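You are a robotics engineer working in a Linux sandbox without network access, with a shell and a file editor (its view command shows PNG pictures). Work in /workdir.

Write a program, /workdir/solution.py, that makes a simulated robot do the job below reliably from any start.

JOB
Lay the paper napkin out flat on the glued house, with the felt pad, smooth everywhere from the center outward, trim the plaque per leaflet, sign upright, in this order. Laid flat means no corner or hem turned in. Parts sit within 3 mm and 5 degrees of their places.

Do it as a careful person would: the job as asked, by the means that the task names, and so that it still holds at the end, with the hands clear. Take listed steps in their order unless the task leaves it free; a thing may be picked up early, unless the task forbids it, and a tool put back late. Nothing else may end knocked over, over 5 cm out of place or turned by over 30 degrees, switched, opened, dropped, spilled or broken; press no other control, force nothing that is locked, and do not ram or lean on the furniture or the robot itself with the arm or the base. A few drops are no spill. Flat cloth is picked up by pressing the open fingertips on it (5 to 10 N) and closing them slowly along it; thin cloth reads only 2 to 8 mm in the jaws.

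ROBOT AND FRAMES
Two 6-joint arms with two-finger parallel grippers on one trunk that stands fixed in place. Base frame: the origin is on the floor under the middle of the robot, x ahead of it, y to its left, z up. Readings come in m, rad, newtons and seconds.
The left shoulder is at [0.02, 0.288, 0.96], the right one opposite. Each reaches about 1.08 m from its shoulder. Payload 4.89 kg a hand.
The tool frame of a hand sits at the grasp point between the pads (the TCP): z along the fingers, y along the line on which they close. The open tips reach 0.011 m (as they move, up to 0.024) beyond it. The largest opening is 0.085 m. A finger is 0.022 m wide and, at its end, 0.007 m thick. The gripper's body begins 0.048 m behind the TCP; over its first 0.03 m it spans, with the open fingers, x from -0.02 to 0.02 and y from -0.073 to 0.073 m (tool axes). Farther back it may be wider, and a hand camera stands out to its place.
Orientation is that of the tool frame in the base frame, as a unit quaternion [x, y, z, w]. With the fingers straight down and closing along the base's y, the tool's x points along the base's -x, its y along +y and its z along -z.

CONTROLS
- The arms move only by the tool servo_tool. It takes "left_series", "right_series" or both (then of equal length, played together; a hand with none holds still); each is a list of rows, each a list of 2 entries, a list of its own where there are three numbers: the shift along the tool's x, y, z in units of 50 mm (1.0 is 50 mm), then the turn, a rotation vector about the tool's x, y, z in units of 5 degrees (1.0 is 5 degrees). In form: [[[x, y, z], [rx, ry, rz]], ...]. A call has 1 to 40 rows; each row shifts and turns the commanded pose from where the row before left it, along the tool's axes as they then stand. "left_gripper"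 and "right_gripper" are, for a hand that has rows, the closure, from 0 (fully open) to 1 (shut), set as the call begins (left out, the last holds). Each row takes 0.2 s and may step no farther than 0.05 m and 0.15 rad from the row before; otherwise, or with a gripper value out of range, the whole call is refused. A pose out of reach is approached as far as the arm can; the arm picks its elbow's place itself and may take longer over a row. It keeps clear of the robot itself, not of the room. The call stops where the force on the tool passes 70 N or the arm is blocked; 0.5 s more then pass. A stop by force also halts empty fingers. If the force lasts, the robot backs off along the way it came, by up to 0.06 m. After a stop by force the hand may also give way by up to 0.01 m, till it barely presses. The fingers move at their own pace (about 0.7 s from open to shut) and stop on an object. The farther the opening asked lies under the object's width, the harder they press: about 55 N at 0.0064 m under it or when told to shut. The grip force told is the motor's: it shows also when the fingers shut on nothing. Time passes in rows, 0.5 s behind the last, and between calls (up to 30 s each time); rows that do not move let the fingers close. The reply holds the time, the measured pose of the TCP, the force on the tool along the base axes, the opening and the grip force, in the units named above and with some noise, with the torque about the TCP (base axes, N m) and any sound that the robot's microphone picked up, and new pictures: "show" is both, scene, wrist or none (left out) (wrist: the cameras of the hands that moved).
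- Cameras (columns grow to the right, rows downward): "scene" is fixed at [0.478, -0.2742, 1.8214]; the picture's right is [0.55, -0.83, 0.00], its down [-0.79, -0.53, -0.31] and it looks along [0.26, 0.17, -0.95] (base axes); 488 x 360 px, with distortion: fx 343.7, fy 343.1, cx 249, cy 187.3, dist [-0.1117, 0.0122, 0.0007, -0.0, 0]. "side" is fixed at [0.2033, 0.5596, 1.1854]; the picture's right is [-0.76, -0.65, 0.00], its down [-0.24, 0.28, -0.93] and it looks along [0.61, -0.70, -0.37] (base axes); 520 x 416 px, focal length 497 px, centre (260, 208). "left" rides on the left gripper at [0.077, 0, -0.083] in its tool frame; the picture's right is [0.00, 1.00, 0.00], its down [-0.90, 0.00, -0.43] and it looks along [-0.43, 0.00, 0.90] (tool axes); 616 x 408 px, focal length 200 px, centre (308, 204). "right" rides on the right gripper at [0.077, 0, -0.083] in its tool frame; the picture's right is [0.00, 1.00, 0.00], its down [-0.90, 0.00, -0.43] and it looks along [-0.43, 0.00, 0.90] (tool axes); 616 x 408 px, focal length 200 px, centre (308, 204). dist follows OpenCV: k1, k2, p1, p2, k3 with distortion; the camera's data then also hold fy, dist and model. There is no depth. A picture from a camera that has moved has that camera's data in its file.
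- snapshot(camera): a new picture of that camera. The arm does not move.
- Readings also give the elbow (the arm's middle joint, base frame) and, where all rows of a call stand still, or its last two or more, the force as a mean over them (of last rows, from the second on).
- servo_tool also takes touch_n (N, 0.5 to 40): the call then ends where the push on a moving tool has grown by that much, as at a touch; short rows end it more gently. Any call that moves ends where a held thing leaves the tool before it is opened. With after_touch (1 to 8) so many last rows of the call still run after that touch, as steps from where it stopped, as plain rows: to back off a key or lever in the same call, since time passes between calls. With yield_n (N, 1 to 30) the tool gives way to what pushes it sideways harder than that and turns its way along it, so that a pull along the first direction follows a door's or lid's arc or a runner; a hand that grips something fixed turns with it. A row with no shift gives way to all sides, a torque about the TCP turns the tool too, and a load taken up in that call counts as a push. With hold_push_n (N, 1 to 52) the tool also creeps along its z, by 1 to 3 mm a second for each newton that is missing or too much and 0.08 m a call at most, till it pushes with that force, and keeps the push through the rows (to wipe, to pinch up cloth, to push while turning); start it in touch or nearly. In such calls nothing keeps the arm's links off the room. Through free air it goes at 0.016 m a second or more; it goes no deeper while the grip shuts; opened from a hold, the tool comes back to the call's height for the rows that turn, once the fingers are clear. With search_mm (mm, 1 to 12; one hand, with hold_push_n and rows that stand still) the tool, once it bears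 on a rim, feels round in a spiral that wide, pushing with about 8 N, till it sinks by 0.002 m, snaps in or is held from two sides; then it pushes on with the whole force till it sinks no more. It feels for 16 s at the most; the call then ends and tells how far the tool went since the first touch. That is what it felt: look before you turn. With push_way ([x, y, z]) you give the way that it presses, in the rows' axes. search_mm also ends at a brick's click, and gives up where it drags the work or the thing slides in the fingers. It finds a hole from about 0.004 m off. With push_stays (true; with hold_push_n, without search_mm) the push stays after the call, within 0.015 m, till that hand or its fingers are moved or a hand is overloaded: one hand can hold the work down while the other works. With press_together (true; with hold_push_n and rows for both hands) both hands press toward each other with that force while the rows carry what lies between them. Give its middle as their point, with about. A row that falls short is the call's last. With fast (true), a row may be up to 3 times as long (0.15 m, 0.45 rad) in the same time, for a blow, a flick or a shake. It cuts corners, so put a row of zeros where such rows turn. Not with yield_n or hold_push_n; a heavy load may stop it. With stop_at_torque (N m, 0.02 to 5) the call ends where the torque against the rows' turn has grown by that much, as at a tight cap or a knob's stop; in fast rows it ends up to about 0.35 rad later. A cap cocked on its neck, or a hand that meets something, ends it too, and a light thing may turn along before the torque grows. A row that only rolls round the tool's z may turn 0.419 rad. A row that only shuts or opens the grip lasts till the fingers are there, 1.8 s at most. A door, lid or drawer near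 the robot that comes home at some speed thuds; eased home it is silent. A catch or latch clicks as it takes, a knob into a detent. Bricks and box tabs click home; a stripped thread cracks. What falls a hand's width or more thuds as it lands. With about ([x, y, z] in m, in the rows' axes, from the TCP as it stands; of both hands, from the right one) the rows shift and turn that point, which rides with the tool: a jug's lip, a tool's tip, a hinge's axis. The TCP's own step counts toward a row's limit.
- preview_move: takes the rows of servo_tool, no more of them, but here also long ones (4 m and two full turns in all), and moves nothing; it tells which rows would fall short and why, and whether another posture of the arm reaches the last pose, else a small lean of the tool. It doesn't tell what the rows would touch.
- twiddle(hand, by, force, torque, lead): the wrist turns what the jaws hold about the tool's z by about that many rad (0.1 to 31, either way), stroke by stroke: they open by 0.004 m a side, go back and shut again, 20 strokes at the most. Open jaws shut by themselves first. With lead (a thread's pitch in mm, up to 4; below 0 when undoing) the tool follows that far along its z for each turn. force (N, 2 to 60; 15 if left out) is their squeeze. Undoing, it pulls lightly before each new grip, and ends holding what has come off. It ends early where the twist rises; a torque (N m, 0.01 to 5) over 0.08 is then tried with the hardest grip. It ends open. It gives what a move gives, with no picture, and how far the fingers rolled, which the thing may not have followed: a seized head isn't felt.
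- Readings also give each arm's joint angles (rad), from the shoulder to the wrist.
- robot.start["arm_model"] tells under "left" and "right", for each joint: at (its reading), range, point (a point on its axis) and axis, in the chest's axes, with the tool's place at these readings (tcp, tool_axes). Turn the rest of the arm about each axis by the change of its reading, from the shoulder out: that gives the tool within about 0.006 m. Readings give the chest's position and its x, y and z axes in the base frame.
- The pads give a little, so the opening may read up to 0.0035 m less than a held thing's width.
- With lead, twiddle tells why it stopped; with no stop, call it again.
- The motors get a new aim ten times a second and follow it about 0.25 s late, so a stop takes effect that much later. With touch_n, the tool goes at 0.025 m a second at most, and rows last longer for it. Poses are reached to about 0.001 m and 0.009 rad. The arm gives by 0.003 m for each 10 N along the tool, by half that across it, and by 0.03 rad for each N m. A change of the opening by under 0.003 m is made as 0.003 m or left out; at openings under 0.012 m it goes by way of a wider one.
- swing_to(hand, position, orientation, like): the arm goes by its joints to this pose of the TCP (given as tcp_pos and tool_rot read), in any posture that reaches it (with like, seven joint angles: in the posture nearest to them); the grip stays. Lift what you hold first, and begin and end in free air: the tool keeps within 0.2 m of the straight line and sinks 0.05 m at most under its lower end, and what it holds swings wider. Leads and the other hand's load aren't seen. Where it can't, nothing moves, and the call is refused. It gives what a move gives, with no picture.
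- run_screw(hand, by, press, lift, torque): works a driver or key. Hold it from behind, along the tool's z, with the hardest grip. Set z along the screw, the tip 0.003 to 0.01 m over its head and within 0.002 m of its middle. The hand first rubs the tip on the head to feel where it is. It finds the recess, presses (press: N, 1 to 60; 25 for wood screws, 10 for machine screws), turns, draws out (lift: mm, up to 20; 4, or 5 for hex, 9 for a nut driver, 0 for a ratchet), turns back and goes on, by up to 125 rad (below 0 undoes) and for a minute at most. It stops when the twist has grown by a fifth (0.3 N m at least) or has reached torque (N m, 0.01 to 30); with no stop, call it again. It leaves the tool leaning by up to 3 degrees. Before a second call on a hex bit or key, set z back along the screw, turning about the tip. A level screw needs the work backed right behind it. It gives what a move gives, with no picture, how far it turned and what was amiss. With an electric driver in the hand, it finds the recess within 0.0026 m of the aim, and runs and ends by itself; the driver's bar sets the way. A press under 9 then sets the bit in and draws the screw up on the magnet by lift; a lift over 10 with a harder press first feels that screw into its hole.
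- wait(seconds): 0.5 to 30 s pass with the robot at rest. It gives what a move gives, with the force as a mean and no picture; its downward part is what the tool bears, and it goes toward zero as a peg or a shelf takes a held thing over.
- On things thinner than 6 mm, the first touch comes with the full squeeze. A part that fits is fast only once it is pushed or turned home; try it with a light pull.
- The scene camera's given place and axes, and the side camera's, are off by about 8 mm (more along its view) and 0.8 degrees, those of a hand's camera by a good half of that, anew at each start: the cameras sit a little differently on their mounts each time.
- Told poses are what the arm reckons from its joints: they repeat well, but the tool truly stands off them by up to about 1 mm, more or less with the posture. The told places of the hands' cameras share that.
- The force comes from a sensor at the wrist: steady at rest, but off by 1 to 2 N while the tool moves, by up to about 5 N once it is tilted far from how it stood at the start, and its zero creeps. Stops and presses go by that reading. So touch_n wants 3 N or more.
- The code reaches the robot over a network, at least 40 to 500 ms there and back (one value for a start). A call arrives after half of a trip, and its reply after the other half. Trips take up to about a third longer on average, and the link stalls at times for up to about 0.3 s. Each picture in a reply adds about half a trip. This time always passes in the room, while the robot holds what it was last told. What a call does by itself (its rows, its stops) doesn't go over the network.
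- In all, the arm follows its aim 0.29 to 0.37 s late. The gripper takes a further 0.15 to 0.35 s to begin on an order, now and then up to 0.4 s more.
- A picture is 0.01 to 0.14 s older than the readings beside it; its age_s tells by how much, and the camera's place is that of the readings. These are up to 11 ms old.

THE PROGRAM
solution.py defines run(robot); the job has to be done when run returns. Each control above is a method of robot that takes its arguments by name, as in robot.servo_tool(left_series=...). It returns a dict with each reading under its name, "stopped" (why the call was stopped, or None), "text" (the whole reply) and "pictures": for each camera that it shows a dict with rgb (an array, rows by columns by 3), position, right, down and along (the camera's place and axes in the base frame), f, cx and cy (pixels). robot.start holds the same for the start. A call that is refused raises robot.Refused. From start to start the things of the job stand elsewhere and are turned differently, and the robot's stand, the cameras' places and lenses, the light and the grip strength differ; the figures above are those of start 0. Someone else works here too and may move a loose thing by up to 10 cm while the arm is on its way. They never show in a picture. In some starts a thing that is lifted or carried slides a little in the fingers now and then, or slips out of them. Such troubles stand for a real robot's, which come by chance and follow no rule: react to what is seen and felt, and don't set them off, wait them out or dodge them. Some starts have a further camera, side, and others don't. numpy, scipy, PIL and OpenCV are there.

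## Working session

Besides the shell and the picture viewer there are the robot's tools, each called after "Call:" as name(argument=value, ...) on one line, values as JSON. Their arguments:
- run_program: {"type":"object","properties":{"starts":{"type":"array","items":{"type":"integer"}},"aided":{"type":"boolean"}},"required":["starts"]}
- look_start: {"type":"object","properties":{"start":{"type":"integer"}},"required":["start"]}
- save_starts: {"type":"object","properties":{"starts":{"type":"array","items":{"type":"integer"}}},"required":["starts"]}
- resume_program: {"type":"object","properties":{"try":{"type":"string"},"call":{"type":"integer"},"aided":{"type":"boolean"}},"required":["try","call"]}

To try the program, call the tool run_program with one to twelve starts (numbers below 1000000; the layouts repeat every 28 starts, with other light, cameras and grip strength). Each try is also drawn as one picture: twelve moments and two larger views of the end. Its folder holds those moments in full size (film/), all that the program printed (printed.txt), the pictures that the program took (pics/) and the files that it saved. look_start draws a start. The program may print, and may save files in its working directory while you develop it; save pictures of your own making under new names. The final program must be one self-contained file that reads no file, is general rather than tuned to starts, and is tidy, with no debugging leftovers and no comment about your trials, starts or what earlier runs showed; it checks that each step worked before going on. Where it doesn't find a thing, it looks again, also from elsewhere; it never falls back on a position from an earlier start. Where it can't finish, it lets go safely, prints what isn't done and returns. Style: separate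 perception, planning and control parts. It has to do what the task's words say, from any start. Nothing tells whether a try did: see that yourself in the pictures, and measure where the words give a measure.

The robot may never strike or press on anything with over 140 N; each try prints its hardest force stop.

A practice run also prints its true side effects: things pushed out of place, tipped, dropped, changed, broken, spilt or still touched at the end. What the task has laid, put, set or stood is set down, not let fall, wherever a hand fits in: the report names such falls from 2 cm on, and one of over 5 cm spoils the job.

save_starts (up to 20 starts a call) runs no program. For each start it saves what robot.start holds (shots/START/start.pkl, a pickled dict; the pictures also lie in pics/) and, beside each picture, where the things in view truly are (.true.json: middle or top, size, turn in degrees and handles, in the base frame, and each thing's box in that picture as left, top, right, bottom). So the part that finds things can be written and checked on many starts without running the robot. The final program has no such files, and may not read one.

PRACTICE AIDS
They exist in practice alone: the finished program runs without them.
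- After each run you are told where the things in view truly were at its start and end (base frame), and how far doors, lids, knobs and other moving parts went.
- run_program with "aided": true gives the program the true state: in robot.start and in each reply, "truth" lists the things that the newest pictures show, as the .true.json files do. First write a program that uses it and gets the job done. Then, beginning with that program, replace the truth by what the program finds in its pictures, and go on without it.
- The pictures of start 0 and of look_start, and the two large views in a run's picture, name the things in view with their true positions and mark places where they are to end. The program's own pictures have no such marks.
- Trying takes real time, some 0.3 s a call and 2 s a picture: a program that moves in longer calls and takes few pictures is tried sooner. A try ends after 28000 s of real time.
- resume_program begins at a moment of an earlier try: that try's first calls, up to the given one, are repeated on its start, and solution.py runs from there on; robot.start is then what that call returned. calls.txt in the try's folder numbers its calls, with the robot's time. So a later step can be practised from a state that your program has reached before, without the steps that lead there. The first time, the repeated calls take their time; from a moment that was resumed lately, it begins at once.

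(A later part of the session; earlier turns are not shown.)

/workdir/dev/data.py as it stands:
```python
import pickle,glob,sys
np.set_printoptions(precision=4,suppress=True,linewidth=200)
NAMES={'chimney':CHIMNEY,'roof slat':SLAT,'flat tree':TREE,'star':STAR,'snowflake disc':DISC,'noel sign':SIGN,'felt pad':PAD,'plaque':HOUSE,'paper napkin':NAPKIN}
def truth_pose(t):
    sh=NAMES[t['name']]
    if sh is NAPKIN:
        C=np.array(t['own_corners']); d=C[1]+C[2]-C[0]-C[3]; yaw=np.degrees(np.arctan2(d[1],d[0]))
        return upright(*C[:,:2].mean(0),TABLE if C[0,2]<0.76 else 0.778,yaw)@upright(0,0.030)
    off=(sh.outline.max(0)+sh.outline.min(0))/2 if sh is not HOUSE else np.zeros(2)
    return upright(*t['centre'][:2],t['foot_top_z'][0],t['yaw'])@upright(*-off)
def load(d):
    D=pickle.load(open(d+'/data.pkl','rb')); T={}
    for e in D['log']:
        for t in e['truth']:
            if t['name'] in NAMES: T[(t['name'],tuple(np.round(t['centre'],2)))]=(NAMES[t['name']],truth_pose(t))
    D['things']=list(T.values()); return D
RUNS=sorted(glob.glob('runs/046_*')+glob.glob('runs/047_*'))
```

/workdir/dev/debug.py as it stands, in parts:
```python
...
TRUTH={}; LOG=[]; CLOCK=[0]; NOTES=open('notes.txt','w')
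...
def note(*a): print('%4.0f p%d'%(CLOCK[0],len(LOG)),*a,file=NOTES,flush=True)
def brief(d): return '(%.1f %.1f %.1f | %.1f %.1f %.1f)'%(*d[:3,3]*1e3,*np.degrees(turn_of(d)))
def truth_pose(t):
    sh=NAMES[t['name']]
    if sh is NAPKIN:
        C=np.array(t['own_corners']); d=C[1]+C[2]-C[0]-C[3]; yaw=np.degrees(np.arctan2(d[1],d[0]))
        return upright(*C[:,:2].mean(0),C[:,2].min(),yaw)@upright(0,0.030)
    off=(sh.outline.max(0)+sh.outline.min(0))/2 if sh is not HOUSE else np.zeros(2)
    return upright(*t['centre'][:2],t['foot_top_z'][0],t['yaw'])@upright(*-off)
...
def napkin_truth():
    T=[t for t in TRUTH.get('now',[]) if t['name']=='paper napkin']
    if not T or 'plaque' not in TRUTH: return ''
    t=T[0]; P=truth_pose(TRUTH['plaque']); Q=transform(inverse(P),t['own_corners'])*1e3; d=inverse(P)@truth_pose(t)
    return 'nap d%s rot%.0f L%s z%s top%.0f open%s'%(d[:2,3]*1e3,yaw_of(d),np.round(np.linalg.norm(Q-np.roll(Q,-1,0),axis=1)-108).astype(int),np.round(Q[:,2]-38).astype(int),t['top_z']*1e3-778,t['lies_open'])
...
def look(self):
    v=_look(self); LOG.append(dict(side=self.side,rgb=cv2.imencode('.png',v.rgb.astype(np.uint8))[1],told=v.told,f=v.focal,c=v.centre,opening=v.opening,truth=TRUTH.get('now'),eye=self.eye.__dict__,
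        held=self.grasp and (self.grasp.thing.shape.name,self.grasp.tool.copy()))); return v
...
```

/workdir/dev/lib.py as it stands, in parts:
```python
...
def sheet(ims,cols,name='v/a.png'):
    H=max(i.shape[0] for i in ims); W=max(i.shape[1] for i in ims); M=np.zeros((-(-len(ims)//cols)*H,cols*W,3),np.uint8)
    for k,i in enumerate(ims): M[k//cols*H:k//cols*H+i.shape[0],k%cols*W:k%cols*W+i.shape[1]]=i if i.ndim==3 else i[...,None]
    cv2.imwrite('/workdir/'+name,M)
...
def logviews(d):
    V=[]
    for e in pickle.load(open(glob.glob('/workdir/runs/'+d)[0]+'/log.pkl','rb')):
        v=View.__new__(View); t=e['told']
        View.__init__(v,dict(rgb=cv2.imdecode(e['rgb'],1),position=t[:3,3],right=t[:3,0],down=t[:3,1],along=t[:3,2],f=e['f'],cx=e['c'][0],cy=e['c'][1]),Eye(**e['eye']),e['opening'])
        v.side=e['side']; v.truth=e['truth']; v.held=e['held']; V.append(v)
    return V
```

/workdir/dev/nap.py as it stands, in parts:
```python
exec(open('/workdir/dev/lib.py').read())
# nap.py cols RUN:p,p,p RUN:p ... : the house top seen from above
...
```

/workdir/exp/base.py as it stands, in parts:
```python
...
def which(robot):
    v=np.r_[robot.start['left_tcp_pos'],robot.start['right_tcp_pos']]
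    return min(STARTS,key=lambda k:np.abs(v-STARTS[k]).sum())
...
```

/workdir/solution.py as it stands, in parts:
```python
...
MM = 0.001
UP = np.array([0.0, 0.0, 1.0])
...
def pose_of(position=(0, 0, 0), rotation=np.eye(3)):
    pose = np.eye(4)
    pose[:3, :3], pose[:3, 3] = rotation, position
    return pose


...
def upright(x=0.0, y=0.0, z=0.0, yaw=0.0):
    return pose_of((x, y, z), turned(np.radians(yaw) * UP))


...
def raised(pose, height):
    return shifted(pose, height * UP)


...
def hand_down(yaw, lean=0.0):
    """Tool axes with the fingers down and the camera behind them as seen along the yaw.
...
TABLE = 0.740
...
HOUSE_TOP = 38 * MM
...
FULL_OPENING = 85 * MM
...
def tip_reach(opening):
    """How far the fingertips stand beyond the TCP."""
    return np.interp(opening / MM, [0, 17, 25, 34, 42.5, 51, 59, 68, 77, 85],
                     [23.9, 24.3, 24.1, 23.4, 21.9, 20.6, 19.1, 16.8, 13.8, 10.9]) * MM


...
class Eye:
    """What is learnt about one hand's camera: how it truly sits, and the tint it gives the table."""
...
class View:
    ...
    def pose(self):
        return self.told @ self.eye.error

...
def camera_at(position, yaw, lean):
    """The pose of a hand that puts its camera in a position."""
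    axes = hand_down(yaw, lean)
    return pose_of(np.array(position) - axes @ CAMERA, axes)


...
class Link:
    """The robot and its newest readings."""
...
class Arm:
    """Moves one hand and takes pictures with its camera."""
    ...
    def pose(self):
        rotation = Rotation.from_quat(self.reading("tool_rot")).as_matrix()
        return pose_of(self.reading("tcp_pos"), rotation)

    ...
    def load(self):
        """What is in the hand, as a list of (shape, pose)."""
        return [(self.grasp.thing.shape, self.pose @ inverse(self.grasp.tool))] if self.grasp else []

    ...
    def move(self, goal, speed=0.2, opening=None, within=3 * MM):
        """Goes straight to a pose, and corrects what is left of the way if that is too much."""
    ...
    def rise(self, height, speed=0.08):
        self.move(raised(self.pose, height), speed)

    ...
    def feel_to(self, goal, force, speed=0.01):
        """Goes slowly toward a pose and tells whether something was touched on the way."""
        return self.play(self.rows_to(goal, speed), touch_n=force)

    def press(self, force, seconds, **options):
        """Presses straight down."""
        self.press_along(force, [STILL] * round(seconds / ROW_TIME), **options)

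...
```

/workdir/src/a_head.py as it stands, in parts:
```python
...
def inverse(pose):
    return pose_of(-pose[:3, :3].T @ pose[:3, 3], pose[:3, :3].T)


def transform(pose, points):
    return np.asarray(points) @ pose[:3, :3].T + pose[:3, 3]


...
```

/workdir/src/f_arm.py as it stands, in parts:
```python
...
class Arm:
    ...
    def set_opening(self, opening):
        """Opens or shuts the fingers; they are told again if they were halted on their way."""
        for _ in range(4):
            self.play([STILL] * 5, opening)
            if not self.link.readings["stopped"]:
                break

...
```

```bash
cd /workdir && cat exp/e24.py 2>/dev/null | head -5 | cut -c1-200; tail -32 runs/043_start5/solution.py | cut -c1-220; for d in runs/032_* runs/033_* runs/034_*; do echo "$d: $(cut -c1-110 $d/printed.txt | sed -n '1p;$p' | tr '\n' '|')"; done
```

```text
def run(robot):
    b=Bot(robot); h='left'; k=which(robot); PL,A,N=frames(robot)
    watcher(b,PL)
    v={6:-30,12:15}.get(k,-8); w=19; g0=1-w/85
    pick(b,h,N,v=v)
            if op<0.9 or np.linalg.norm(cc)>20: break
        print(k,' '.join(out),np.round(cc))
        if op<0.9 or np.linalg.norm(cc)>20: return
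def pick2(b,h,N0,u=0,v=-70,w=19,wc=0,N=5,n=3,yaw=0,lift=0.88):
    x,y=N0+rot2(-90)@[u/1e3,v/1e3]; g0=1-w/85
    b.go(h,[([x,y,0.82],down(yaw))],grip=g0)
    b.go(h,[([x,y,0.773],down(yaw))])
    b.go(h,[([x,y,0.75],down(yaw))],step=0.002,touch_n=3)
    b.servo(h,[Z]*6,hold_push_n=N)
    for g in np.linspace(g0,1-wc/85,n+1)[1:]: b.servo(h,[Z]*3,grip=float(g),hold_push_n=N)
    b.go(h,[([x,y,lift],down(yaw))],step=0.02)
    return u,v,g0
def put2(b,h,PL,A,u,v,g0,z=0.778):
    X,Y=PL+rot2(A)@[u/1e3,v/1e3]; R=down(A+90)
    b.go(h,[([X,Y,0.88],R)],step=0.02)
    b.go(h,[([X,Y,z+0.034],R)],step=0.01)
    b.go(h,[([X,Y,z+0.012],R)],step=0.002,touch_n=3)
    b.servo(h,[Z]*3,hold_push_n=4)
    for g in ((1+g0)/2,g0): b.servo(h,[Z]*3,grip=g,hold_push_n=4)
    b.go(h,[([X,Y,0.85],R)],step=0.01); brief(b.snap('right'),PL,A,'free')
def run(robot):
    b=Bot(robot); h='left'; k=which(robot); PL,A,N=frames(robot); z=0.778
    if k in (1,4):
        PL,A,z=N,-90,0.74
    watcher(b,PL)
    if k!=1: put2(b,h,PL,A,*pick2(b,h,N),z)
    softpad(b,h,0.683,0.768); R=down(A+90); zt=z+0.0275
    b.go(h,[([PL[0],PL[1],0.86],R)],step=0.02)
    if k in (5,8):
        for a in ((0,-12),(0,-40),(0,-62),(-20,-62),(20,-62),(-40,-62),(40,-62),(-25,-12),(25,-12),(0,30)): press(b,h,PL,A,a,R,8,zt,hold=6)
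        brief(b.snap('right'),PL,A,'pressed')
    rings(b,h,PL,A,R,4,zt,s=8,dz=(0.778-z)*1e3)
runs/032_start1: w 0.0016|free c [-4  1] rot 1 BRTL [ -3 -14  -3   0] z [12  0  2  2] top 13 open 1.0|
runs/032_start12: w 0.0016|free c [1 2] rot -0 BRTL [ 0 -8 -7  1] z [ 0  0 12  1] top 18 open 1.0|
runs/032_start4: w 0.0017|spread 40 -15 -90 c [ 1 -9] rot 1 BRTL [-2 -8 -8  1] z [-2  1  1  0] top 18 open 1.0|
runs/032_start5: w 0.0018|free c [6 0] rot -1 BRTL [ -3 -19 -10   1] z [0 0 4 1] top 18 open 0.99|
runs/032_start6: w 0.0014|free c [1 0] rot -3 BRTL [-16  -5  -4   0] z [11 10  0  1] top 14 open 1.0|
runs/032_start8: w 0.0016|free c [2 1] rot 1 BRTL [ -2 -14  -5   0] z [ 4  0 13 15] top 21 open 1.0|
runs/033_start1: {'v': -16} 0.0016|spread 10 -16 -90 c [2 3] rot 3 BRTL [ -6 -17 -11 -11] z [ 4 16 16 14] top 26 open 0.9|
runs/033_start12: {'u': -4} 0.0016|spread 10 -8 -90 c [2 3] rot -2 BRTL [-11 -21 -14 -36] z [29 35 14 16] top 35 open 0.82|
runs/033_start29: {'v': -45} 0.0017|free c [ 2 -4] rot 3 BRTL [-25  -4  -2  -5] z [19  7  0  3] top 19 open 0.99|
runs/033_start3: {'v': 0} 0.0015|spread 10 0 -90 c [2 1] rot 3 BRTL [ -2 -22 -23  -7] z [ 5 18 17 17] top 28 open 0.9|
runs/033_start31: {'v': -72} 0.0014|free c [ 3 -1] rot -2 BRTL [-6  0 -1  1] z [4 7 1 1] top 7 open 1.0|
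runs/033_start32: {'v': 55} 0.0016|free c [1 6] rot 2 BRTL [ 0  0 -6 -5] z [0 0 3 8] top 16 open 1.0|
runs/033_start33: {'N': 2.5} 0.0017|spread 10 -8 -90 c [2 1] rot 1 BRTL [ -5 -18 -13  -5] z [18  9 14  4] top 29 open 0.94|
runs/033_start34: {'n': 6} 0.0017|spread 10 -8 -90 c [ 2 -3] rot 1 BRTL [ -4 -18 -14 -14] z [16 14 16 12] top 28 open 0.91|
runs/033_start4: {'v': -24} 0.0019|spread 10 -24 -90 c [-1  2] rot 0 BRTL [-12 -19 -10 -19] z [17 28  0 14] top 33 open 0.89|
runs/033_start5: {'w': 27} 0.0018|spread 10 -8 -90 c [4 2] rot -7 BRTL [ -6 -25 -23 -20] z [22 32 19  6] top 32 open 0.82|
runs/033_start6: {'wc': 5} 0.0047|spread 10 -8 -90 c [-201  -49] rot 1 BRTL [-2 -7 -5  1] z [-38 -38 -37 -37] top -24 open 1.0|
runs/033_start8: {'u': 4} 0.0016|spread 10 -8 -90 c [ 6 -2] rot 4 BRTL [ -5 -18 -15 -13] z [ 7 16 15  2] top 23 open 0.9|
runs/034_start1: {'v': -86} 0.0016|free c [-24 -30] rot 35 BRTL [-57 -19 -30 -34] z [ 17   0   0 -20] top 24 open 0.72|
runs/034_start12: {'v': -76, 'w': 23} 0.0016|free c [  2 -15] rot 35 BRTL [-79  -1  -8  -4] z [ 4 10  0  0] top 27 open 0.8|
runs/034_start3: {'v': -80} 0.0015|free c [-7 -5] rot 8 BRTL [-9  0 -1  0] z [0 4 1 1] top 10 open 1.0|
runs/034_start4: {'v': -76} 0.0017|free c [-1 -4] rot 2 BRTL [-15  -2   0  -1] z [10 15  1  2] top 15 open 1.0|
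runs/034_start5: {'v': -72} 0.0018|free c [ 1 -2] rot -0 BRTL [-5 -1 -5  1] z [6 8 4 2] top 19 open 1.0|
runs/034_start6: {'v': -66} 0.0014|free c [ 1 -2] rot 0 BRTL [-8 -2 -1  0] z [ 7 13  1  1] top 13 open 1.0|
runs/034_start8: {'v': -76, 'w': 16} 0.0|free c [-218  -43] rot -3 BRTL [-20   1  -1   1] z [-33 -35 -38 -37] top -24 open 1.0|
```

```bash
cd /workdir && grep -n -A6 'def which' exp/base.py exp/e*.py | head -12 | cut -c1-200; for r in 007 008 009 010 011 012 013 014; do d=$(ls -d runs/${r}_* | head -1); echo "== $r"; diff exp/base.py $d/solution.py | grep '^>' | grep -e 'V *=' -e '#' | cut -c3-260 | head -4; done; for d in runs/01[1-4]_*; do echo "$d: $(cut -c1-130 $d/printed.txt | sed -n '$p')"; done; ls runs/033_start32/pics | head -20
```

```text
exp/base.py:67:def which(robot):
exp/base.py-68-    v=np.r_[robot.start['left_tcp_pos'],robot.start['right_tcp_pos']]
exp/base.py-69-    return min(STARTS,key=lambda k:np.abs(v-STARTS[k]).sum())
exp/base.py-70-def thing(r,name):
exp/base.py-71-    return [t for t in r.get('truth',[]) if t['name']==name][0]
exp/base.py-72-def brief(r,PL,A,tag=''):
exp/base.py-73-    try: t=thing(r,'paper napkin')
== 007
    # house base edge at 0.821-0.084
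== 008
    # sign
== 009
== 010
== 011
== 012
== 013
== 014
runs/011_start12: dragged c [ -2 -15] corners [[25, -7], [-16, -2], [1, -35], [7, -13]] z [ 1 10  0  0] top 23 open 0.86
runs/011_start3: dragged c [ 1 -1] corners [[15, -2], [-15, 3], [-3, -11], [7, -2]] z [13 18  5 16] top 25 open 0.87
runs/011_start4: dragged c [-221  -66] corners [[-214, -66], [-226, -63], [-224, -74], [-215, -65]] z [-38 -29 -34 -37] top -12 open 0.95
runs/011_start5: dragged c [ 0 -3] corners [[-3, 11], [-12, 0], [0, -12], [4, -4]] z [18 20 11  6] top 22 open 0.94
runs/011_start6: dragged c [-201  -49] corners [[-206, -31], [-209, -46], [-202, -64], [-196, -53]] z [-28 -38 -19 -29] top -11 open 0.91
runs/011_start8: dragged c [-1  6] corners [[13, 4], [4, 17], [-19, 2], [1, -2]] z [15  0 22 21] top 29 open 0.9
runs/012_start1: (1, 0) [-3.1, 0.8, 5.2] 0.7823 d[0, 0] top62 o0.82
runs/012_start3: (1, 0) [-0.6, -0.3, 2.0] 0.7826 d[27, 12] top3 o1.00
runs/012_start4: (1, 0) [-2.4, -1.1, 4.1] 0.7813 d[4, 3] top19 o1.00
runs/012_start5: (1, 0) [-3.0, 1.8, 7.3] 0.7824 d[0, 0] top34 o0.81
runs/012_start6: (1, 0) [-0.8, 0.3, 0.1] 0.7835 d[14, 2] top15 o1.00
runs/012_start8: (1, 0) [-2.9, 0.5, 5.3] 0.7819 d[0, 0] top11 o1.00
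runs/013_start1: (0, 1) [-0.6, -0.6, -0.8] 0.7859 [-2.0, 1.4, 10.1] d[-7, 32] top32 o0.51
runs/013_start3: (0, 1) [-0.3, -0.4, 4.2] 0.7825 [-0.2, 0.9, 10.2] d[-6, 34] top16 o1.00
runs/013_start4: (0, 1) [0.4, -1.1, -0.1] 0.7815 [1.2, 1.1, 9.2] d[5, 21] top42 o0.98
runs/013_start5: (0, 1) [0.7, -0.7, 4.6] 0.7819 [-0.6, 3.1, 9.5] d[1, -1] top26 o0.86
runs/013_start6: (0, 1) [-0.1, -0.2, 0.1] 0.7903 [-2.1, 2.2, 9.8] d[0, 0] top3 o1.00
runs/013_start8: (0, 1) [0.1, 0.1, -0.2] 0.7925 [0.3, 5.7, 23.9] d[0, 0] top3 o1.00
runs/014_start3: spread 0 30 0 c [0 1] corners [[7, -3], [6, 12], [-4, -2], [-1, -3]] z [0 0 2 6] top 9 open 1.0
runs/014_start5: spread 0 30 0 c [-1  2] corners [[6, 0], [2, 9], [-4, -1], [1, -1]] z [0 0 2 1] top 10 open 1.0
runs/014_start8: spread 0 30 0 c [0 2] corners [[4, 0], [3, 9], [-2, -2], [1, 1]] z [0 0 2 3] top 6 open 1.0
000_left.json
000_left.png
000_right.json
000_right.png
000_scene.json
000_scene.png
000_side.json
000_side.png
015_right.json
015_right.png
024_right.json
024_right.png
```

```bash
cd /workdir && python3 - <<'EOF'
import pickle,numpy as np
S={k:np.round(np.r_[d['left_tcp_pos'],d['right_tcp_pos']],4).tolist() for k in range(40) for d in [pickle.load(open('shots/%d/start.pkl'%k,'rb'))]}
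open('dev/starts.py','w').write('STARTS=%r\n'%S+'''def which(robot):
    v=np.r_[robot.start['left_tcp_pos'],robot.start['right_tcp_pos']]
    return min(STARTS,key=lambda k:np.abs(v-STARTS[k]).sum())
''')
import json
for k in range(28):
    T=json.load(open('shots/%d/pics/000_scene.true.json'%k)); T=T if isinstance(T,list) else T.get('things',T)
    print(k,[(t['centre'][:2],t['yaw']) for t in T if t['name']=='plaque'],[t['centre'][:2] for t in T if t['name']=='paper napkin'],end=' ; ')
EOF
cat > dev/x_lay.py <<'EOF'
FLAG=[(-150,165),(-135,125),(-95,75),(-45,32),(-12,13),(0,10)]
VAR={1:dict(v=55,cross=0,path=[(0,100),(0,10)]),
     3:dict(v=64,cross=0,path=[(-40,120),(-25,30),(0,10)]),
     4:dict(v=62,cross=1,path=FLAG),
     5:dict(v=68,cross=1,path=FLAG),
     6:dict(v=-68,cross=1,path=[(-a,b) for a,b in FLAG]),
     8:dict(v=-70,cross=0,path=[(30,80),(30,12),(0,10)])}
def lay_try(robot,v,cross,path,w=19,u=0,pics=(0,),N=5,speed=0.05,pitch=0):
    link=Link(robot); arm,cam=Arm(link,'left'),Arm(link,'right')
    nap=[truth_pose(t) for t in TRUTH['now'] if t['name']=='paper napkin'][0]; nap[2,3]=TABLE
    P=truth_pose(TRUTH['plaque']); w*=MM
    cam.move(pose_of((P[0,3]-.02,P[1,3]-0.2,1.0),hand_down(0))); cam.move(pose_of((P[0,3],P[1,3]-0.19,0.88),hand_down(-90,-80)))
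    hold=upright(u*MM,v*MM)@pose_of(tip_reach(w)*UP,hand_down(0 if cross else 90))
    arm.move(raised(nap@hold,.08),opening=w); arm.move(raised(nap@hold,.009),0.05,within=.7*MM); arm.move(raised(nap@hold,.006),0.05,within=.7*MM)
    arm.feel_to(raised(nap@hold,-.01),3); arm.press(N,1.2)
    for o in (w*2/3,w/3,0): arm.press(N,0.6,opening=o)
    note('pinch',arm.opening,cam.look() and napkin_truth())
    at=lambda dy,dz: P@upright(0,dy*MM,HOUSE_TOP+dz*MM)@hold
    arm.rise(at(*path[0])[2,3]-arm.pose[2,3],0.1)
    for k,p in enumerate(path):
        arm.move(at(*p),0.1 if k==0 else speed,within=3*MM if k<len(path)-1 else .7*MM)
        if k in (0,len(path)//2,len(path)-1): note(p,arm.opening,cam.look() and napkin_truth())
    arm.feel_to(at(0,-10),3); arm.press(4,0.6)
    for o in (w/2,w): arm.press(4,0.6,opening=o)
    arm.rise(0.06,0.05); arm.move(camera_at(P[:3,3]+[0,0,.24],0,0),opening=FULL_OPENING); cam.look()
    note('FREE',arm.look() and napkin_truth())
def run(robot):
    k=which(robot); note(k,VAR[k]); lay_try(robot,**VAR[k])
EOF
cat > dev/mkx.sh <<'EOF'
#!/bin/bash
cd /workdir && cat src/[a-f]_*.py dev/starts.py "$@" dev/debug.py > solution.py && cat >> solution.py <<'EOT'
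_init=Eye.__init__
EOT
python3 -c "import solution" && echo built; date
EOF
chmod +x dev/mkx.sh; dev/mkx.sh dev/x_lay.py
```

```text
0 [([0.821, -0.078], -92.0)] [[0.732, 0.122]] ; 1 [([0.805, -0.002], -95.0)] [[0.732, 0.222]] ; 2 [([0.861, 0.017], 2.0)] [[0.732, 0.222]] ; 3 [([0.777, 0.014], -89.0)] [[0.732, 0.222]] ; 4 [([0.809, -0.002], -91.0)] [[0.732, 0.222]] ; 5 [([0.765, 0.012], -92.0)] [[0.732, 0.222]] ; 6 [([0.792, 0.02], -91.0)] [[0.732, 0.222]] ; 7 [([0.832, -0.108], 2.0)] [[0.782, 0.122]] ; 8 [([0.787, 0.0], -90.0)] [[0.732, 0.222]] ; 9 [([0.853, -0.001], 176.0)] [[0.732, 0.222]] ; 10 [([0.829, -0.006], 86.0)] [[0.732, 0.222]] ; 11 [([0.793, -0.044], -89.0)] [[0.732, 0.172]] ; 12 [([0.796, 0.005], -94.0)] [[0.732, 0.222]] ; 13 [([0.782, 0.014], -86.0)] [[0.732, 0.222]] ; 14 [([0.842, -0.03], -88.0)] [[0.782, 0.172]] ; 15 [([0.856, -0.041], -90.0)] [[0.782, 0.172]] ; 16 [([0.792, 0.024], -90.0)] [[0.732, 0.222]] ; 17 [([0.768, -0.032], -86.0)] [[0.732, 0.172]] ; 18 [([0.786, 0.001], -92.0)] [[0.732, 0.222]] ; 19 [([0.82, 0.004], -89.0)] [[0.732, 0.222]] ; 20 [([0.817, 0.014], -90.0)] [[0.732, 0.222]] ; 21 [([0.799, 0.011], 85.0)] [[0.732, 0.222]] ; 22 [([0.78, 0.007], -90.0)] [[0.732, 0.222]] ; 23 [([0.8, -0.003], -85.0)] [[0.732, 0.222]] ; 24 [([0.785, -0.036], -85.0)] [[0.732, 0.172]] ; 25 [([0.853, -0.041], -90.0)] [[0.732, 0.172]] ; 26 [([0.824, -0.006], -88.0)] [[0.732, 0.222]] ; 27 [([0.798, -0.004], -95.0)] [[0.732, 0.222]] ; built
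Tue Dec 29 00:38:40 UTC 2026
```

Call:
run_program(starts=[1,3,4,5,6,8], aided=true)

```text
start 1: the program crashed; ended at 49 s after 30 calls; force stops 0; side effects: none; picture: runs/051_start1/film.png
truly, at the start (base frame, m): paper napkin middle [0.732, 0.222, 0.741], its own corners [[0.664, 0.276, 0.74], [0.664, 0.168, 0.74], [0.772, 0.168, 0.74], [0.773, 0.276, 0.741]], 100% lying open; glued house top [0.793, -0.001, 0.778], turned -95.0 degrees; felt pad middle [0.857, 0.266, 0.759], turned -132.0 degrees; plaque middle [0.805, -0.002, 0.759], turned -95.0 degrees; roof slat middle [0.87, -0.259, 0.756], turned 80.0 degrees; roof slat middle [0.719, -0.481, 0.756], turned 167.0 degrees; chimney middle [0.642, -0.357, 0.755], turned -8.0 degrees; flat tree middle [0.774, -0.243, 0.753], turned -72.0 degrees; flat tree middle [0.731, -0.349, 0.753], turned 28.0 degrees; star middle [0.673, -0.212, 0.75], turned -96.0 degrees; snowflake disc middle [0.72, 0.314, 0.75], turned -100.0 degrees; noel sign middle [0.952, -0.396, 0.75], turned 171.0 degrees; gold tree middle [0.677, 0.407, 0.772], turned 180.0 degrees; tiny house middle [0.677, 0.475, 0.773], turned -84.0 degrees
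truly, at the end (base frame, m): paper napkin middle [0.798, -0.003, 0.783], its own corners [[0.755, 0.056, 0.778], [0.79, -0.046, 0.78], [0.83, -0.056, 0.783], [0.832, 0.046, 0.786]], 86% lying open; glued house top [0.793, -0.001, 0.778], turned -95.0 degrees; felt pad middle [0.857, 0.266, 0.759], turned -132.0 degrees; plaque middle [0.805, -0.002, 0.759], turned -95.0 degrees; roof slat middle [0.87, -0.259, 0.756], turned 80.0 degrees; roof slat middle [0.719, -0.481, 0.756], turned 167.0 degrees; chimney middle [0.642, -0.357, 0.755], turned -8.0 degrees; flat tree middle [0.774, -0.243, 0.753], turned -72.0 degrees; flat tree middle [0.731, -0.349, 0.753], turned 28.0 degrees; star middle [0.673, -0.212, 0.75], turned -96.0 degrees; snowflake disc middle [0.72, 0.314, 0.75], turned -100.0 degrees; noel sign middle [0.952, -0.396, 0.75], turned 171.0 degrees; leaflet middle [1.096, -0.116, 0.873], turned -86.0 degrees
Traceback (most recent call last):
  File "solution.py", line 1271, in run
    try: _run(Spy(robot))
         ~~~~^^^^^^^^^^^^
  File "solution.py", line 1221, in run
    k=which(robot); note(k,VAR[k]); lay_try(robot,**VAR[k])
                                    ~~~~~~~^^^^^^^^^^^^^^^^
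  File "solution.py", line 1218, in lay_try
    arm.rise(0.06,0.05); arm.move(camera_at(P[:3,3]+[0,0,.24],0,0),opening=FULL_OPENING); cam.look()
                         ~~~~~~~~^^^^^^^^^^^^^^^^^^^^^^^^^^^^^^^^^^^^^^^^^^^^^^^^^^^^^^^
  File "solution.py", line 1154, in move
    raise Trouble(f"the {self.side} arm doesn't get where it is sent")
<run_path>.Trouble: the left arm doesn't get where it is sent

start 3: the program ran to its end; ended at 62 s after 29 calls; force stops 0; side effects: none; picture: runs/051_start3/film.png
truly, at the start (base frame, m): paper napkin middle [0.732, 0.222, 0.741], its own corners [[0.664, 0.276, 0.74], [0.664, 0.168, 0.74], [0.772, 0.168, 0.74], [0.773, 0.276, 0.741]], 100% lying open; glued house top [0.765, 0.014, 0.778], turned -89.0 degrees; felt pad middle [0.902, 0.368, 0.759], turned 14.0 degrees; plaque middle [0.777, 0.014, 0.759], turned -89.0 degrees; roof slat middle [0.832, -0.328, 0.756], turned 160.0 degrees; roof slat middle [0.716, -0.399, 0.756], turned -58.0 degrees; chimney middle [0.67, -0.194, 0.755], turned 4.0 degrees; flat tree middle [0.771, -0.221, 0.753], turned -179.0 degrees; flat tree middle [0.929, -0.195, 0.753], turned -35.0 degrees; star middle [0.84, -0.427, 0.75], turned 75.0 degrees; snowflake disc middle [0.64, 0.355, 0.75], turned 94.0 degrees; noel sign middle [0.682, -0.489, 0.75], turned 178.0 degrees; gold tree middle [0.677, 0.407, 0.772], turned 180.0 degrees
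truly, at the end (base frame, m): paper napkin middle [0.764, 0.01, 0.78], its own corners [[0.691, 0.057, 0.778], [0.702, -0.05, 0.778], [0.809, -0.039, 0.779], [0.799, 0.066, 0.778]], 100% lying open; glued house top [0.765, 0.014, 0.778], turned -89.0 degrees; felt pad middle [0.902, 0.368, 0.759], turned 14.0 degrees; plaque middle [0.777, 0.014, 0.759], turned -89.0 degrees; roof slat middle [0.832, -0.328, 0.756], turned 160.0 degrees; roof slat middle [0.716, -0.399, 0.756], turned -58.0 degrees; chimney middle [0.67, -0.194, 0.755], turned 4.0 degrees; flat tree middle [0.771, -0.221, 0.753], turned -179.0 degrees; flat tree middle [0.929, -0.195, 0.753], turned -35.0 degrees; star middle [0.84, -0.427, 0.75], turned 75.0 degrees; snowflake disc middle [0.64, 0.355, 0.75], turned 94.0 degrees; noel sign middle [0.682, -0.489, 0.75], turned 178.0 degrees; leaflet middle [1.149, -0.119, 0.873], turned -89.0 degrees

start 4: the program crashed; ended at 65 s after 35 calls; force stops 0; side effects: none; picture: runs/051_start4/film.png
truly, at the start (base frame, m): paper napkin middle [0.732, 0.222, 0.741], its own corners [[0.664, 0.276, 0.74], [0.664, 0.168, 0.74], [0.772, 0.168, 0.74], [0.773, 0.276, 0.741]], 100% lying open; glued house top [0.797, -0.001, 0.778], turned -91.0 degrees; felt pad middle [0.797, 0.327, 0.759], turned 149.0 degrees; plaque middle [0.809, -0.002, 0.759], turned -91.0 degrees; roof slat middle [0.644, -0.235, 0.756], turned 111.0 degrees; roof slat middle [0.805, -0.454, 0.756], turned -83.0 degrees; chimney middle [0.682, -0.473, 0.755], turned 59.0 degrees; flat tree middle [0.928, -0.213, 0.753], turned -66.0 degrees; flat tree middle [0.891, -0.331, 0.753], turned 125.0 degrees; star middle [0.693, -0.367, 0.75], turned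 -150.0 degrees; snowflake disc middle [0.664, 0.339, 0.75], turned -132.0 degrees; noel sign middle [0.749, -0.261, 0.75], turned -117.0 degrees
truly, at the end (base frame, m): paper napkin middle [0.747, 0.23, 0.742], its own corners [[0.689, 0.294, 0.74], [0.672, 0.187, 0.74], [0.779, 0.171, 0.745], [0.796, 0.274, 0.741]], 100% lying open; glued house top [0.797, -0.001, 0.778], turned -91.0 degrees; felt pad middle [0.797, 0.327, 0.759], turned 149.0 degrees; plaque middle [0.809, -0.002, 0.759], turned -91.0 degrees; roof slat middle [0.644, -0.235, 0.756], turned 111.0 degrees; roof slat middle [0.805, -0.454, 0.756], turned -83.0 degrees; chimney middle [0.682, -0.473, 0.755], turned 59.0 degrees; flat tree middle [0.928, -0.213, 0.753], turned -66.0 degrees; flat tree middle [0.891, -0.331, 0.753], turned 125.0 degrees; star middle [0.693, -0.367, 0.75], turned -150.0 degrees; snowflake disc middle [0.664, 0.339, 0.75], turned -132.0 degrees; noel sign middle [0.749, -0.261, 0.75], turned -117.0 degrees; leaflet middle [1.139, 0.065, 0.873], turned -103.0 degrees
Traceback (most recent call last):
  File "solution.py", line 1271, in run
    try: _run(Spy(robot))
         ~~~~^^^^^^^^^^^^
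  File "solution.py", line 1221, in run
    k=which(robot); note(k,VAR[k]); lay_try(robot,**VAR[k])
                                    ~~~~~~~^^^^^^^^^^^^^^^^
  File "solution.py", line 1218, in lay_try
    arm.rise(0.06,0.05); arm.move(camera_at(P[:3,3]+[0,0,.24],0,0),opening=FULL_OPENING); cam.look()
                         ~~~~~~~~^^^^^^^^^^^^^^^^^^^^^^^^^^^^^^^^^^^^^^^^^^^^^^^^^^^^^^^
  File "solution.py", line 1154, in move
    raise Trouble(f"the {self.side} arm doesn't get where it is sent")
<run_path>.Trouble: the left arm doesn't get where it is sent

start 5: the program ran to its end; ended at 55 s after 30 calls; force stops 0; side effects: none; picture: runs/051_start5/film.png
truly, at the start (base frame, m): paper napkin middle [0.732, 0.222, 0.741], its own corners [[0.664, 0.276, 0.74], [0.664, 0.168, 0.74], [0.772, 0.168, 0.74], [0.773, 0.276, 0.741]], 100% lying open; glued house top [0.753, 0.012, 0.778], turned -92.0 degrees; felt pad middle [0.85, 0.346, 0.759], turned 143.0 degrees; plaque middle [0.765, 0.012, 0.759], turned -92.0 degrees; roof slat middle [0.633, -0.208, 0.756], turned -87.0 degrees; roof slat middle [0.778, -0.456, 0.756], turned -169.0 degrees; chimney middle [0.709, -0.346, 0.755], turned -44.0 degrees; flat tree middle [0.773, -0.193, 0.753], turned -178.0 degrees; flat tree middle [0.883, -0.365, 0.753], turned 95.0 degrees; star middle [0.885, -0.197, 0.75], turned -171.0 degrees; snowflake disc middle [0.726, 0.334, 0.75], turned 167.0 degrees; noel sign middle [0.692, -0.2, 0.75], turned -87.0 degrees; gold tree middle [0.677, 0.407, 0.772], turned 180.0 degrees; tiny house middle [0.677, 0.475, 0.773], turned -84.0 degrees
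truly, at the end (base frame, m): paper napkin middle [0.746, 0.227, 0.741], its own corners [[0.684, 0.286, 0.74], [0.674, 0.179, 0.74], [0.782, 0.17, 0.746], [0.792, 0.276, 0.741]], 100% lying open; glued house top [0.753, 0.012, 0.778], turned -92.0 degrees; felt pad middle [0.85, 0.346, 0.759], turned 143.0 degrees; plaque middle [0.765, 0.012, 0.759], turned -92.0 degrees; roof slat middle [0.633, -0.208, 0.756], turned -87.0 degrees; roof slat middle [0.778, -0.456, 0.756], turned -169.0 degrees; chimney middle [0.709, -0.346, 0.755], turned -44.0 degrees; flat tree middle [0.773, -0.193, 0.753], turned -178.0 degrees; flat tree middle [0.883, -0.365, 0.753], turned 95.0 degrees; star middle [0.885, -0.197, 0.75], turned -171.0 degrees; snowflake disc middle [0.726, 0.334, 0.75], turned 167.0 degrees; noel sign middle [0.692, -0.2, 0.75], turned -87.0 degrees; leaflet middle [1.11, -0.057, 0.873], turned -77.0 degrees; gold tree middle [0.677, 0.407, 0.772], turned 180.0 degrees

start 6: the program crashed; ended at 40 s after 17 calls; force stops 0; side effects: ply is still touched; picture: runs/051_start6/film.png
truly, at the start (base frame, m): paper napkin middle [0.732, 0.222, 0.741], its own corners [[0.664, 0.276, 0.74], [0.664, 0.168, 0.74], [0.772, 0.168, 0.74], [0.773, 0.276, 0.741]], 100% lying open; glued house top [0.78, 0.021, 0.778], turned -91.0 degrees; felt pad middle [0.873, 0.216, 0.759], turned 81.0 degrees; plaque middle [0.792, 0.02, 0.759], turned -91.0 degrees; roof slat middle [0.711, -0.258, 0.756], turned -85.0 degrees; roof slat middle [0.683, -0.412, 0.756], turned -92.0 degrees; chimney middle [0.835, -0.45, 0.755], turned -145.0 degrees; flat tree middle [0.815, -0.188, 0.753], turned 85.0 degrees; flat tree middle [0.627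, -0.365, 0.753], turned 178.0 degrees; star middle [0.993, -0.17, 0.75], turned 5.0 degrees; snowflake disc middle [0.816, 0.322, 0.75], turned 162.0 degrees; noel sign middle [0.932, -0.369, 0.75], turned -169.0 degrees; gold tree middle [0.677, 0.407, 0.772], turned 180.0 degrees
truly, at the end (base frame, m): paper napkin middle [0.868, 0.027, 0.898], its own corners [[0.846, 0.08, 0.945], [0.838, -0.016, 0.947], [0.882, -0.029, 0.865], [0.869, 0.078, 0.857]], 29% lying open; glued house top [0.78, 0.021, 0.778], turned -91.0 degrees; felt pad middle [0.873, 0.216, 0.759], turned 81.0 degrees; plaque middle [0.792, 0.02, 0.759], turned -91.0 degrees; roof slat middle [0.711, -0.258, 0.756], turned -85.0 degrees; roof slat middle [0.683, -0.412, 0.756], turned -92.0 degrees; chimney middle [0.835, -0.45, 0.755], turned -145.0 degrees; flat tree middle [0.815, -0.188, 0.753], turned 85.0 degrees; flat tree middle [0.627, -0.365, 0.753], turned 178.0 degrees; star middle [0.993, -0.17, 0.75], turned 5.0 degrees; snowflake disc middle [0.816, 0.322, 0.75], turned 162.0 degrees; noel sign middle [0.932, -0.369, 0.75], turned -169.0 degrees; leaflet middle [1.101, 0.11, 0.873], turned -98.0 degrees
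Traceback (most recent call last):
  File "solution.py", line 1271, in run
    try: _run(Spy(robot))
         ~~~~^^^^^^^^^^^^
  File "solution.py", line 1221, in run
    k=which(robot); note(k,VAR[k]); lay_try(robot,**VAR[k])
                                    ~~~~~~~^^^^^^^^^^^^^^^^
  File "solution.py", line 1214, in lay_try
    arm.move(at(*p),0.1 if k==0 else speed,within=3*MM if k<len(path)-1 else .7*MM)
    ~~~~~~~~^^^^^^^^^^^^^^^^^^^^^^^^^^^^^^^^^^^^^^^^^^^^^^^^^^^^^^^^^^^^^^^^^^^^^^^
  File "solution.py", line 1154, in move
    raise Trouble(f"the {self.side} arm doesn't get where it is sent")
<run_path>.Trouble: the left arm doesn't get where it is sent

start 8: the program ran to its end; ended at 66 s after 32 calls; force stops 0; side effects: none; picture: runs/051_start8/film.png
truly, at the start (base frame, m): paper napkin middle [0.732, 0.222, 0.741], its own corners [[0.664, 0.276, 0.74], [0.664, 0.168, 0.74], [0.772, 0.168, 0.74], [0.773, 0.276, 0.741]], 100% lying open; glued house top [0.775, 0.0, 0.778], turned -90.0 degrees; felt pad middle [0.786, 0.362, 0.759], turned -101.0 degrees; plaque middle [0.787, 0.0, 0.759], turned -90.0 degrees; roof slat middle [0.937, -0.246, 0.756], turned 132.0 degrees; roof slat middle [0.867, -0.412, 0.756], turned -168.0 degrees; chimney middle [0.724, -0.301, 0.755], turned -180.0 degrees; flat tree middle [0.774, -0.197, 0.753], turned 175.0 degrees; flat tree middle [0.785, -0.304, 0.753], turned -1.0 degrees; star middle [0.647, -0.288, 0.75], turned -20.0 degrees; snowflake disc middle [0.907, 0.202, 0.75], turned -117.0 degrees; noel sign middle [0.679, -0.18, 0.75], turned -20.0 degrees; gold tree middle [0.677, 0.407, 0.772], turned 180.0 degrees; tiny house middle [0.677, 0.475, 0.773], turned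 -84.0 degrees
truly, at the end (base frame, m): paper napkin middle [0.77, -0.002, 0.781], its own corners [[0.704, 0.052, 0.787], [0.703, -0.046, 0.797], [0.807, -0.057, 0.778], [0.812, 0.05, 0.778]], 100% lying open; glued house top [0.775, 0.0, 0.778], turned -90.0 degrees; felt pad middle [0.786, 0.362, 0.759], turned -101.0 degrees; plaque middle [0.787, 0.0, 0.759], turned -90.0 degrees; roof slat middle [0.937, -0.246, 0.756], turned 132.0 degrees; roof slat middle [0.867, -0.412, 0.756], turned -168.0 degrees; chimney middle [0.724, -0.301, 0.755], turned -180.0 degrees; flat tree middle [0.774, -0.197, 0.753], turned 175.0 degrees; flat tree middle [0.785, -0.304, 0.753], turned -1.0 degrees; star middle [0.647, -0.288, 0.75], turned -20.0 degrees; snowflake disc middle [0.907, 0.202, 0.75], turned -117.0 degrees; noel sign middle [0.679, -0.18, 0.75], turned -20.0 degrees; leaflet middle [1.093, 0.061, 0.873], turned -96.0 degrees
```

```bash
cd /workdir; for d in runs/051_*; do cut -c1-150 $d/notes.txt; done
```

```text
   0 p0 1 {'v': 55, 'cross': 0, 'path': [(0, 100), (0, 10)]}
  27 p1 pinch 0.0016 nap d[-214.   -67.3] rot14 L[  0  -1 -16   1] z[-35 -38 -30 -38] top-25 open0.98
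  32 p2 (0, 100) 0.0016 nap d[-6.1 38.7] rot15 L[  1 -10 -18 -28] z[24  9 99 80] top109 open0.49
  38 p3 (0, 10) 0.0016 nap d[-8.4 29.1] rot22 L[  0 -68 -18 -28] z[0 2 5 1] top19 open0.75
   0 p0 3 {'v': 64, 'cross': 0, 'path': [(-40, 120), (-25, 30), (0, 10)]}
  32 p1 pinch 0.0015 nap d[-202.1  -16.9] rot8 L[  0   1 -14   1] z[-33 -38 -33 -38] top-25 open1.0
  39 p2 (-40, 120) 0.0015 nap d[-6.8 -2.9] rot14 L[  0 -30 -21 -23] z[ 45  29  95 110] top129 open0.51
  42 p3 (-25, 30) 0.0015 nap d[  2.1 -13.3] rot9 L[  1  -7 -21  -7] z[-1  0  4 18] top39 open0.92
  48 p4 (0, 10) 0.0015 nap d[5.7 8.4] rot10 L[  0   0 -15   0] z[ 0  0 -1  0] top20 open1.0
  61 p6 FREE nap d[2.6 3.1] rot5 L[ 0  0 -3  0] z[0 0 1 0] top8 open1.0
   0 p0 4 {'v': 62, 'cross': 1, 'path': [(-150, 165), (-135, 125), (-95, 75), (-45, 32), (-12, 13), (0, 10)]}
  31 p1 pinch 0.0 nap d[-227.6  -47.9] rot-9 L[ 0  1 -4  1] z[-38 -38 -30 -36] top-30 open1.0
  38 p2 (-150, 165) 0.0 nap d[-227.9  -49.4] rot-8 L[ 0  0 -4  1] z[-38 -38 -33 -37] top-32 open1.0
  45 p3 (-45, 32) 0.0 nap d[-227.9  -49.4] rot-8 L[ 0  0 -4  1] z[-38 -38 -33 -37] top-32 open1.0
  51 p4 (0, 10) 0.0 nap d[-227.9  -49.4] rot-8 L[ 0  0 -4  1] z[-38 -38 -33 -37] top-32 open1.0
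   0 p0 5 {'v': 68, 'cross': 1, 'path': [(-150, 165), (-135, 125), (-95, 75), (-45, 32), (-12, 13), (0, 10)]}
  26 p1 pinch 0.0 nap d[-213.    -8.1] rot-4 L[ 0  1 -1  1] z[-38 -38 -32 -37] top-32 open1.0
  32 p2 (-150, 165) 0.0 nap d[-212.7   -9.6] rot-3 L[-1  1 -1  0] z[-38 -38 -32 -37] top-28 open1.0
  39 p3 (-45, 32) 0.0 nap d[-212.7   -9.6] rot-3 L[-1  1 -1  0] z[-38 -38 -32 -37] top-28 open1.0
  42 p4 (0, 10) 0.0 nap d[-212.7   -9.6] rot-3 L[-1  1 -1  0] z[-38 -38 -32 -37] top-28 open1.0
  55 p6 FREE nap d[-212.7   -9.6] rot-3 L[-1  1 -1  0] z[-38 -38 -32 -37] top-28 open1.0
   0 p0 6 {'v': -68, 'cross': 1, 'path': [(150, 165), (135, 125), (95, 75), (45, 32), (12, 13), (0, 10)]}
  31 p1 pinch 0.0014 nap d[-200.  -54.] rot-0 L[-12  -3   0  -9] z[-32 -35 -38 -34] top-21 open1.0
   0 p0 8 {'v': -70, 'cross': 0, 'path': [(30, 80), (30, 12), (0, 10)]}
  38 p1 pinch 0.0016 nap d[-220.2  -41.8] rot-2 L[-30  -4  -3   0] z[-27 -13 -38 -37] top-13 open0.96
  45 p2 (30, 80) 0.0016 nap d[ 6.3 24.7] rot-3 L[-34 -11  -6  -1] z[51 59 66 58] top89 open0.86
  48 p3 (30, 12) 0.0016 nap d[ 3.9 24.5] rot-3 L[-25  -4  -5   0] z[ 0 13 -1 -4] top22 open0.97
  52 p4 (0, 10) 0.0016 nap d[ 2.5 -4. ] rot-2 L[-24  -2  -5   1] z[ 0 11  0  0] top21 open1.0
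  65 p6 FREE nap d[ 1.1 -0.5] rot-2 L[-9 -2 -1  0] z[ 9 19  0  0] top19 open1.0
```

```bash
cd /workdir && cat > dev/side.py <<'EOF'
exec(open('/workdir/dev/lib.py').read())
# side.py cols RUN:p,p ... : crops round the napkin
ims=[]
for a in sys.argv[2:]:
    r,ps=a.split(':')
    L=pickle.load(open(glob.glob('/workdir/runs/'+r)[0]+'/log.pkl','rb'))
    for p in map(int,ps.split(',')):
        e=L[p-1 if p>0 else p]; im=cv2.imdecode(e['rgb'],1)[...,::-1].copy(); c=np.array([t['centre'] for t in e['truth'] if t['name']=='paper napkin'][0])
        s=transform(inverse(e['told']),c); px=s[:2]/s[2]*e['f']+e['c']; r_=int(0.12/s[2]*e['f'])
        im=cv2.resize(cv2.getRectSubPix(im,(2*r_,2*r_),tuple(map(float,px))),(300,300),interpolation=cv2.INTER_CUBIC)
        cv2.putText(im,'%s p%d'%(r,p),(3,14),0,0.45,(0,255,0),1); ims.append(im)
sheet(ims,int(sys.argv[1]))
EOF
python3 dev/side.py 5 '051*t3:2,3,4,5,6' '051*t8:2,3,4,5,6' '051*t1:1,2,3'
```

```text
(no output)
```

View /workdir/v/a.png

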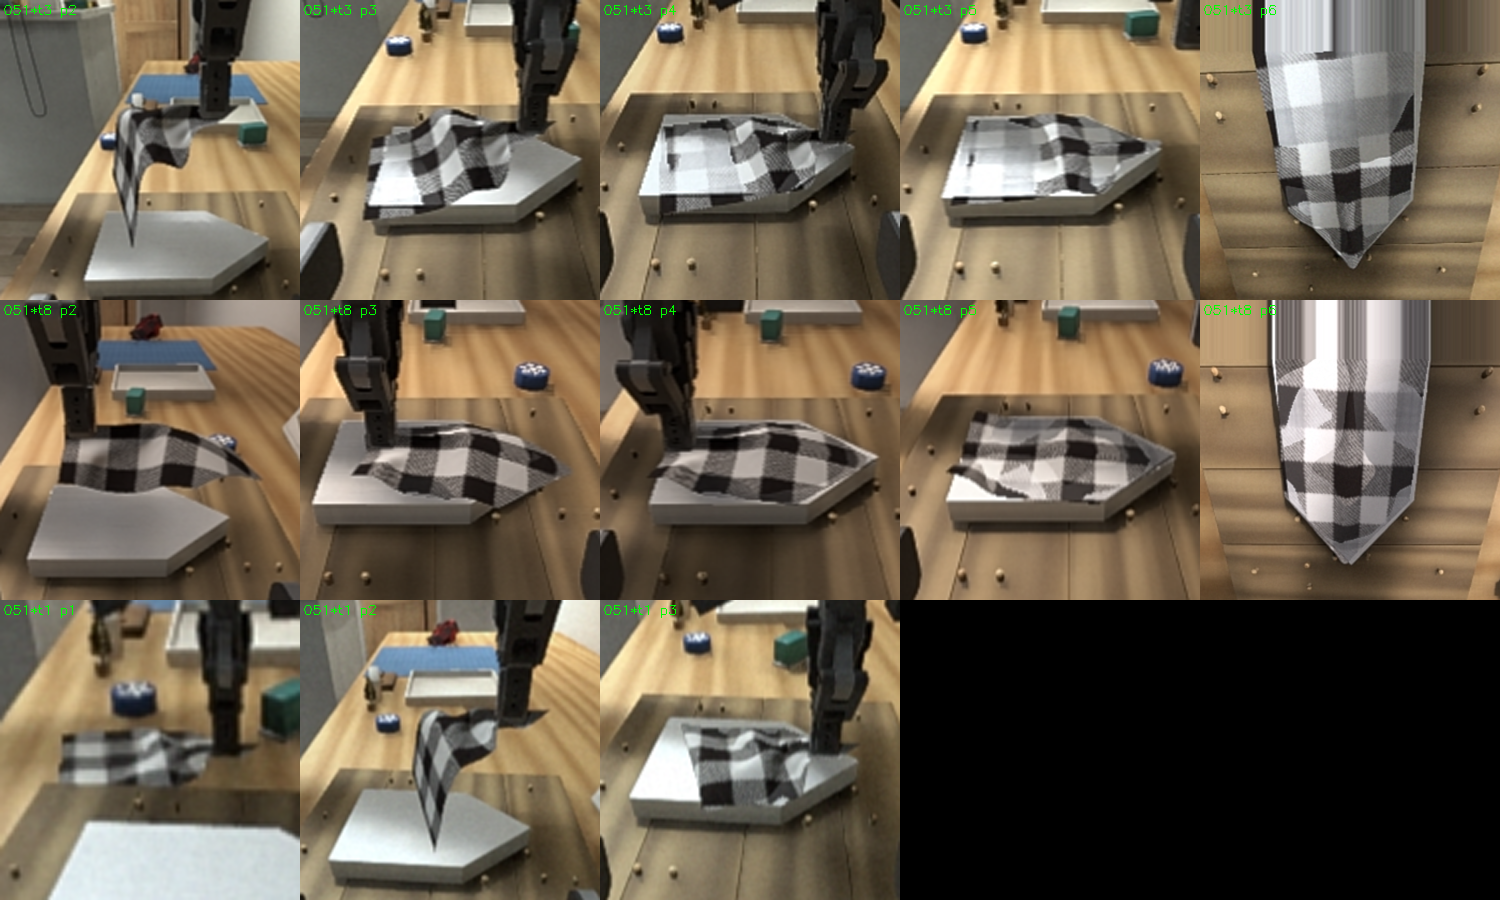

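```bash
cd /workdir && cat > dev/x_lay.py <<'EOF'
DRAG=[(-110,105),(-25,18),(0,8)]
VAR={1:dict(v=64,path=DRAG),
     3:dict(v=64,path=DRAG,free=1),
     4:dict(v=68,path=DRAG),
     5:dict(v=68,path=DRAG,free=1),
     6:dict(v=72,path=DRAG),
     8:dict(v=60,path=DRAG),
     12:dict(v=64,path=DRAG,yaw=9),
     13:dict(v=64,path=DRAG,yaw=-9)}
def lay_try(robot,v,path,w=19,u=0,N=5,speed=0.05,free=0,yaw=0,turn=0):
    link=Link(robot); arm,cam=Arm(link,'left'),Arm(link,'right')
    nap=[truth_pose(t) for t in TRUTH['now'] if t['name']=='paper napkin'][0]; nap[2,3]=TABLE
    P=truth_pose(TRUTH['plaque']); w*=MM
    cam.move(pose_of((P[0,3]-.02,P[1,3]-0.22,1.0),hand_down(0))); cam.move(pose_of((P[0,3],P[1,3]-0.22,0.88),hand_down(-90,-80)))
    hold=upright(u*MM,v*MM)@pose_of(tip_reach(w)*UP,hand_down(90+yaw))
    arm.move(raised(nap@hold,.08),opening=w); arm.move(raised(nap@hold,.009),0.05,within=.7*MM); arm.move(raised(nap@hold,.006),0.05,within=.7*MM)
    arm.feel_to(raised(nap@hold,-.01),3); arm.press(N,1.2)
    for o in (w*2/3,w/3,0): arm.press(N,0.6,opening=o)
    arm.look(); d=inverse(nap)@[truth_pose(t) for t in TRUTH['now'] if t['name']=='paper napkin'][0]
    note('pinch',arm.opening,brief(d),napkin_truth()[-48:])
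    at=lambda dy,dz: P@upright(0,dy*MM,HOUSE_TOP+dz*MM)@hold@upright(yaw=-turn)
    arm.rise(0.16,0.1); arm.move(raised(at(*path[0]),0.015),0.1)
    for k,p in enumerate(path):
        arm.move(at(*p),speed,within=3*MM if k<len(path)-1 else .7*MM)
        if k<len(path)-1: cam.look()
    note('low',arm.look() and napkin_truth())
    arm.feel_to(at(0,-10),3); arm.press(4,0.6)
    if free: arm.rise(2*MM,0.01); arm.set_opening(w)
    else:
        for o in (w/2,w): arm.press(4,0.6,opening=o)
    arm.rise(0.06,0.05); cam.look(); arm.set_opening(FULL_OPENING)
    note('FREE',arm.look() and napkin_truth())
def run(robot):
    k=which(robot); note(k,{a:b for a,b in VAR[k].items() if a!='path'}); lay_try(robot,**VAR[k])
EOF
dev/mkx.sh dev/x_lay.py
```

```text
built
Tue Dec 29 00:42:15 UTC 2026
```

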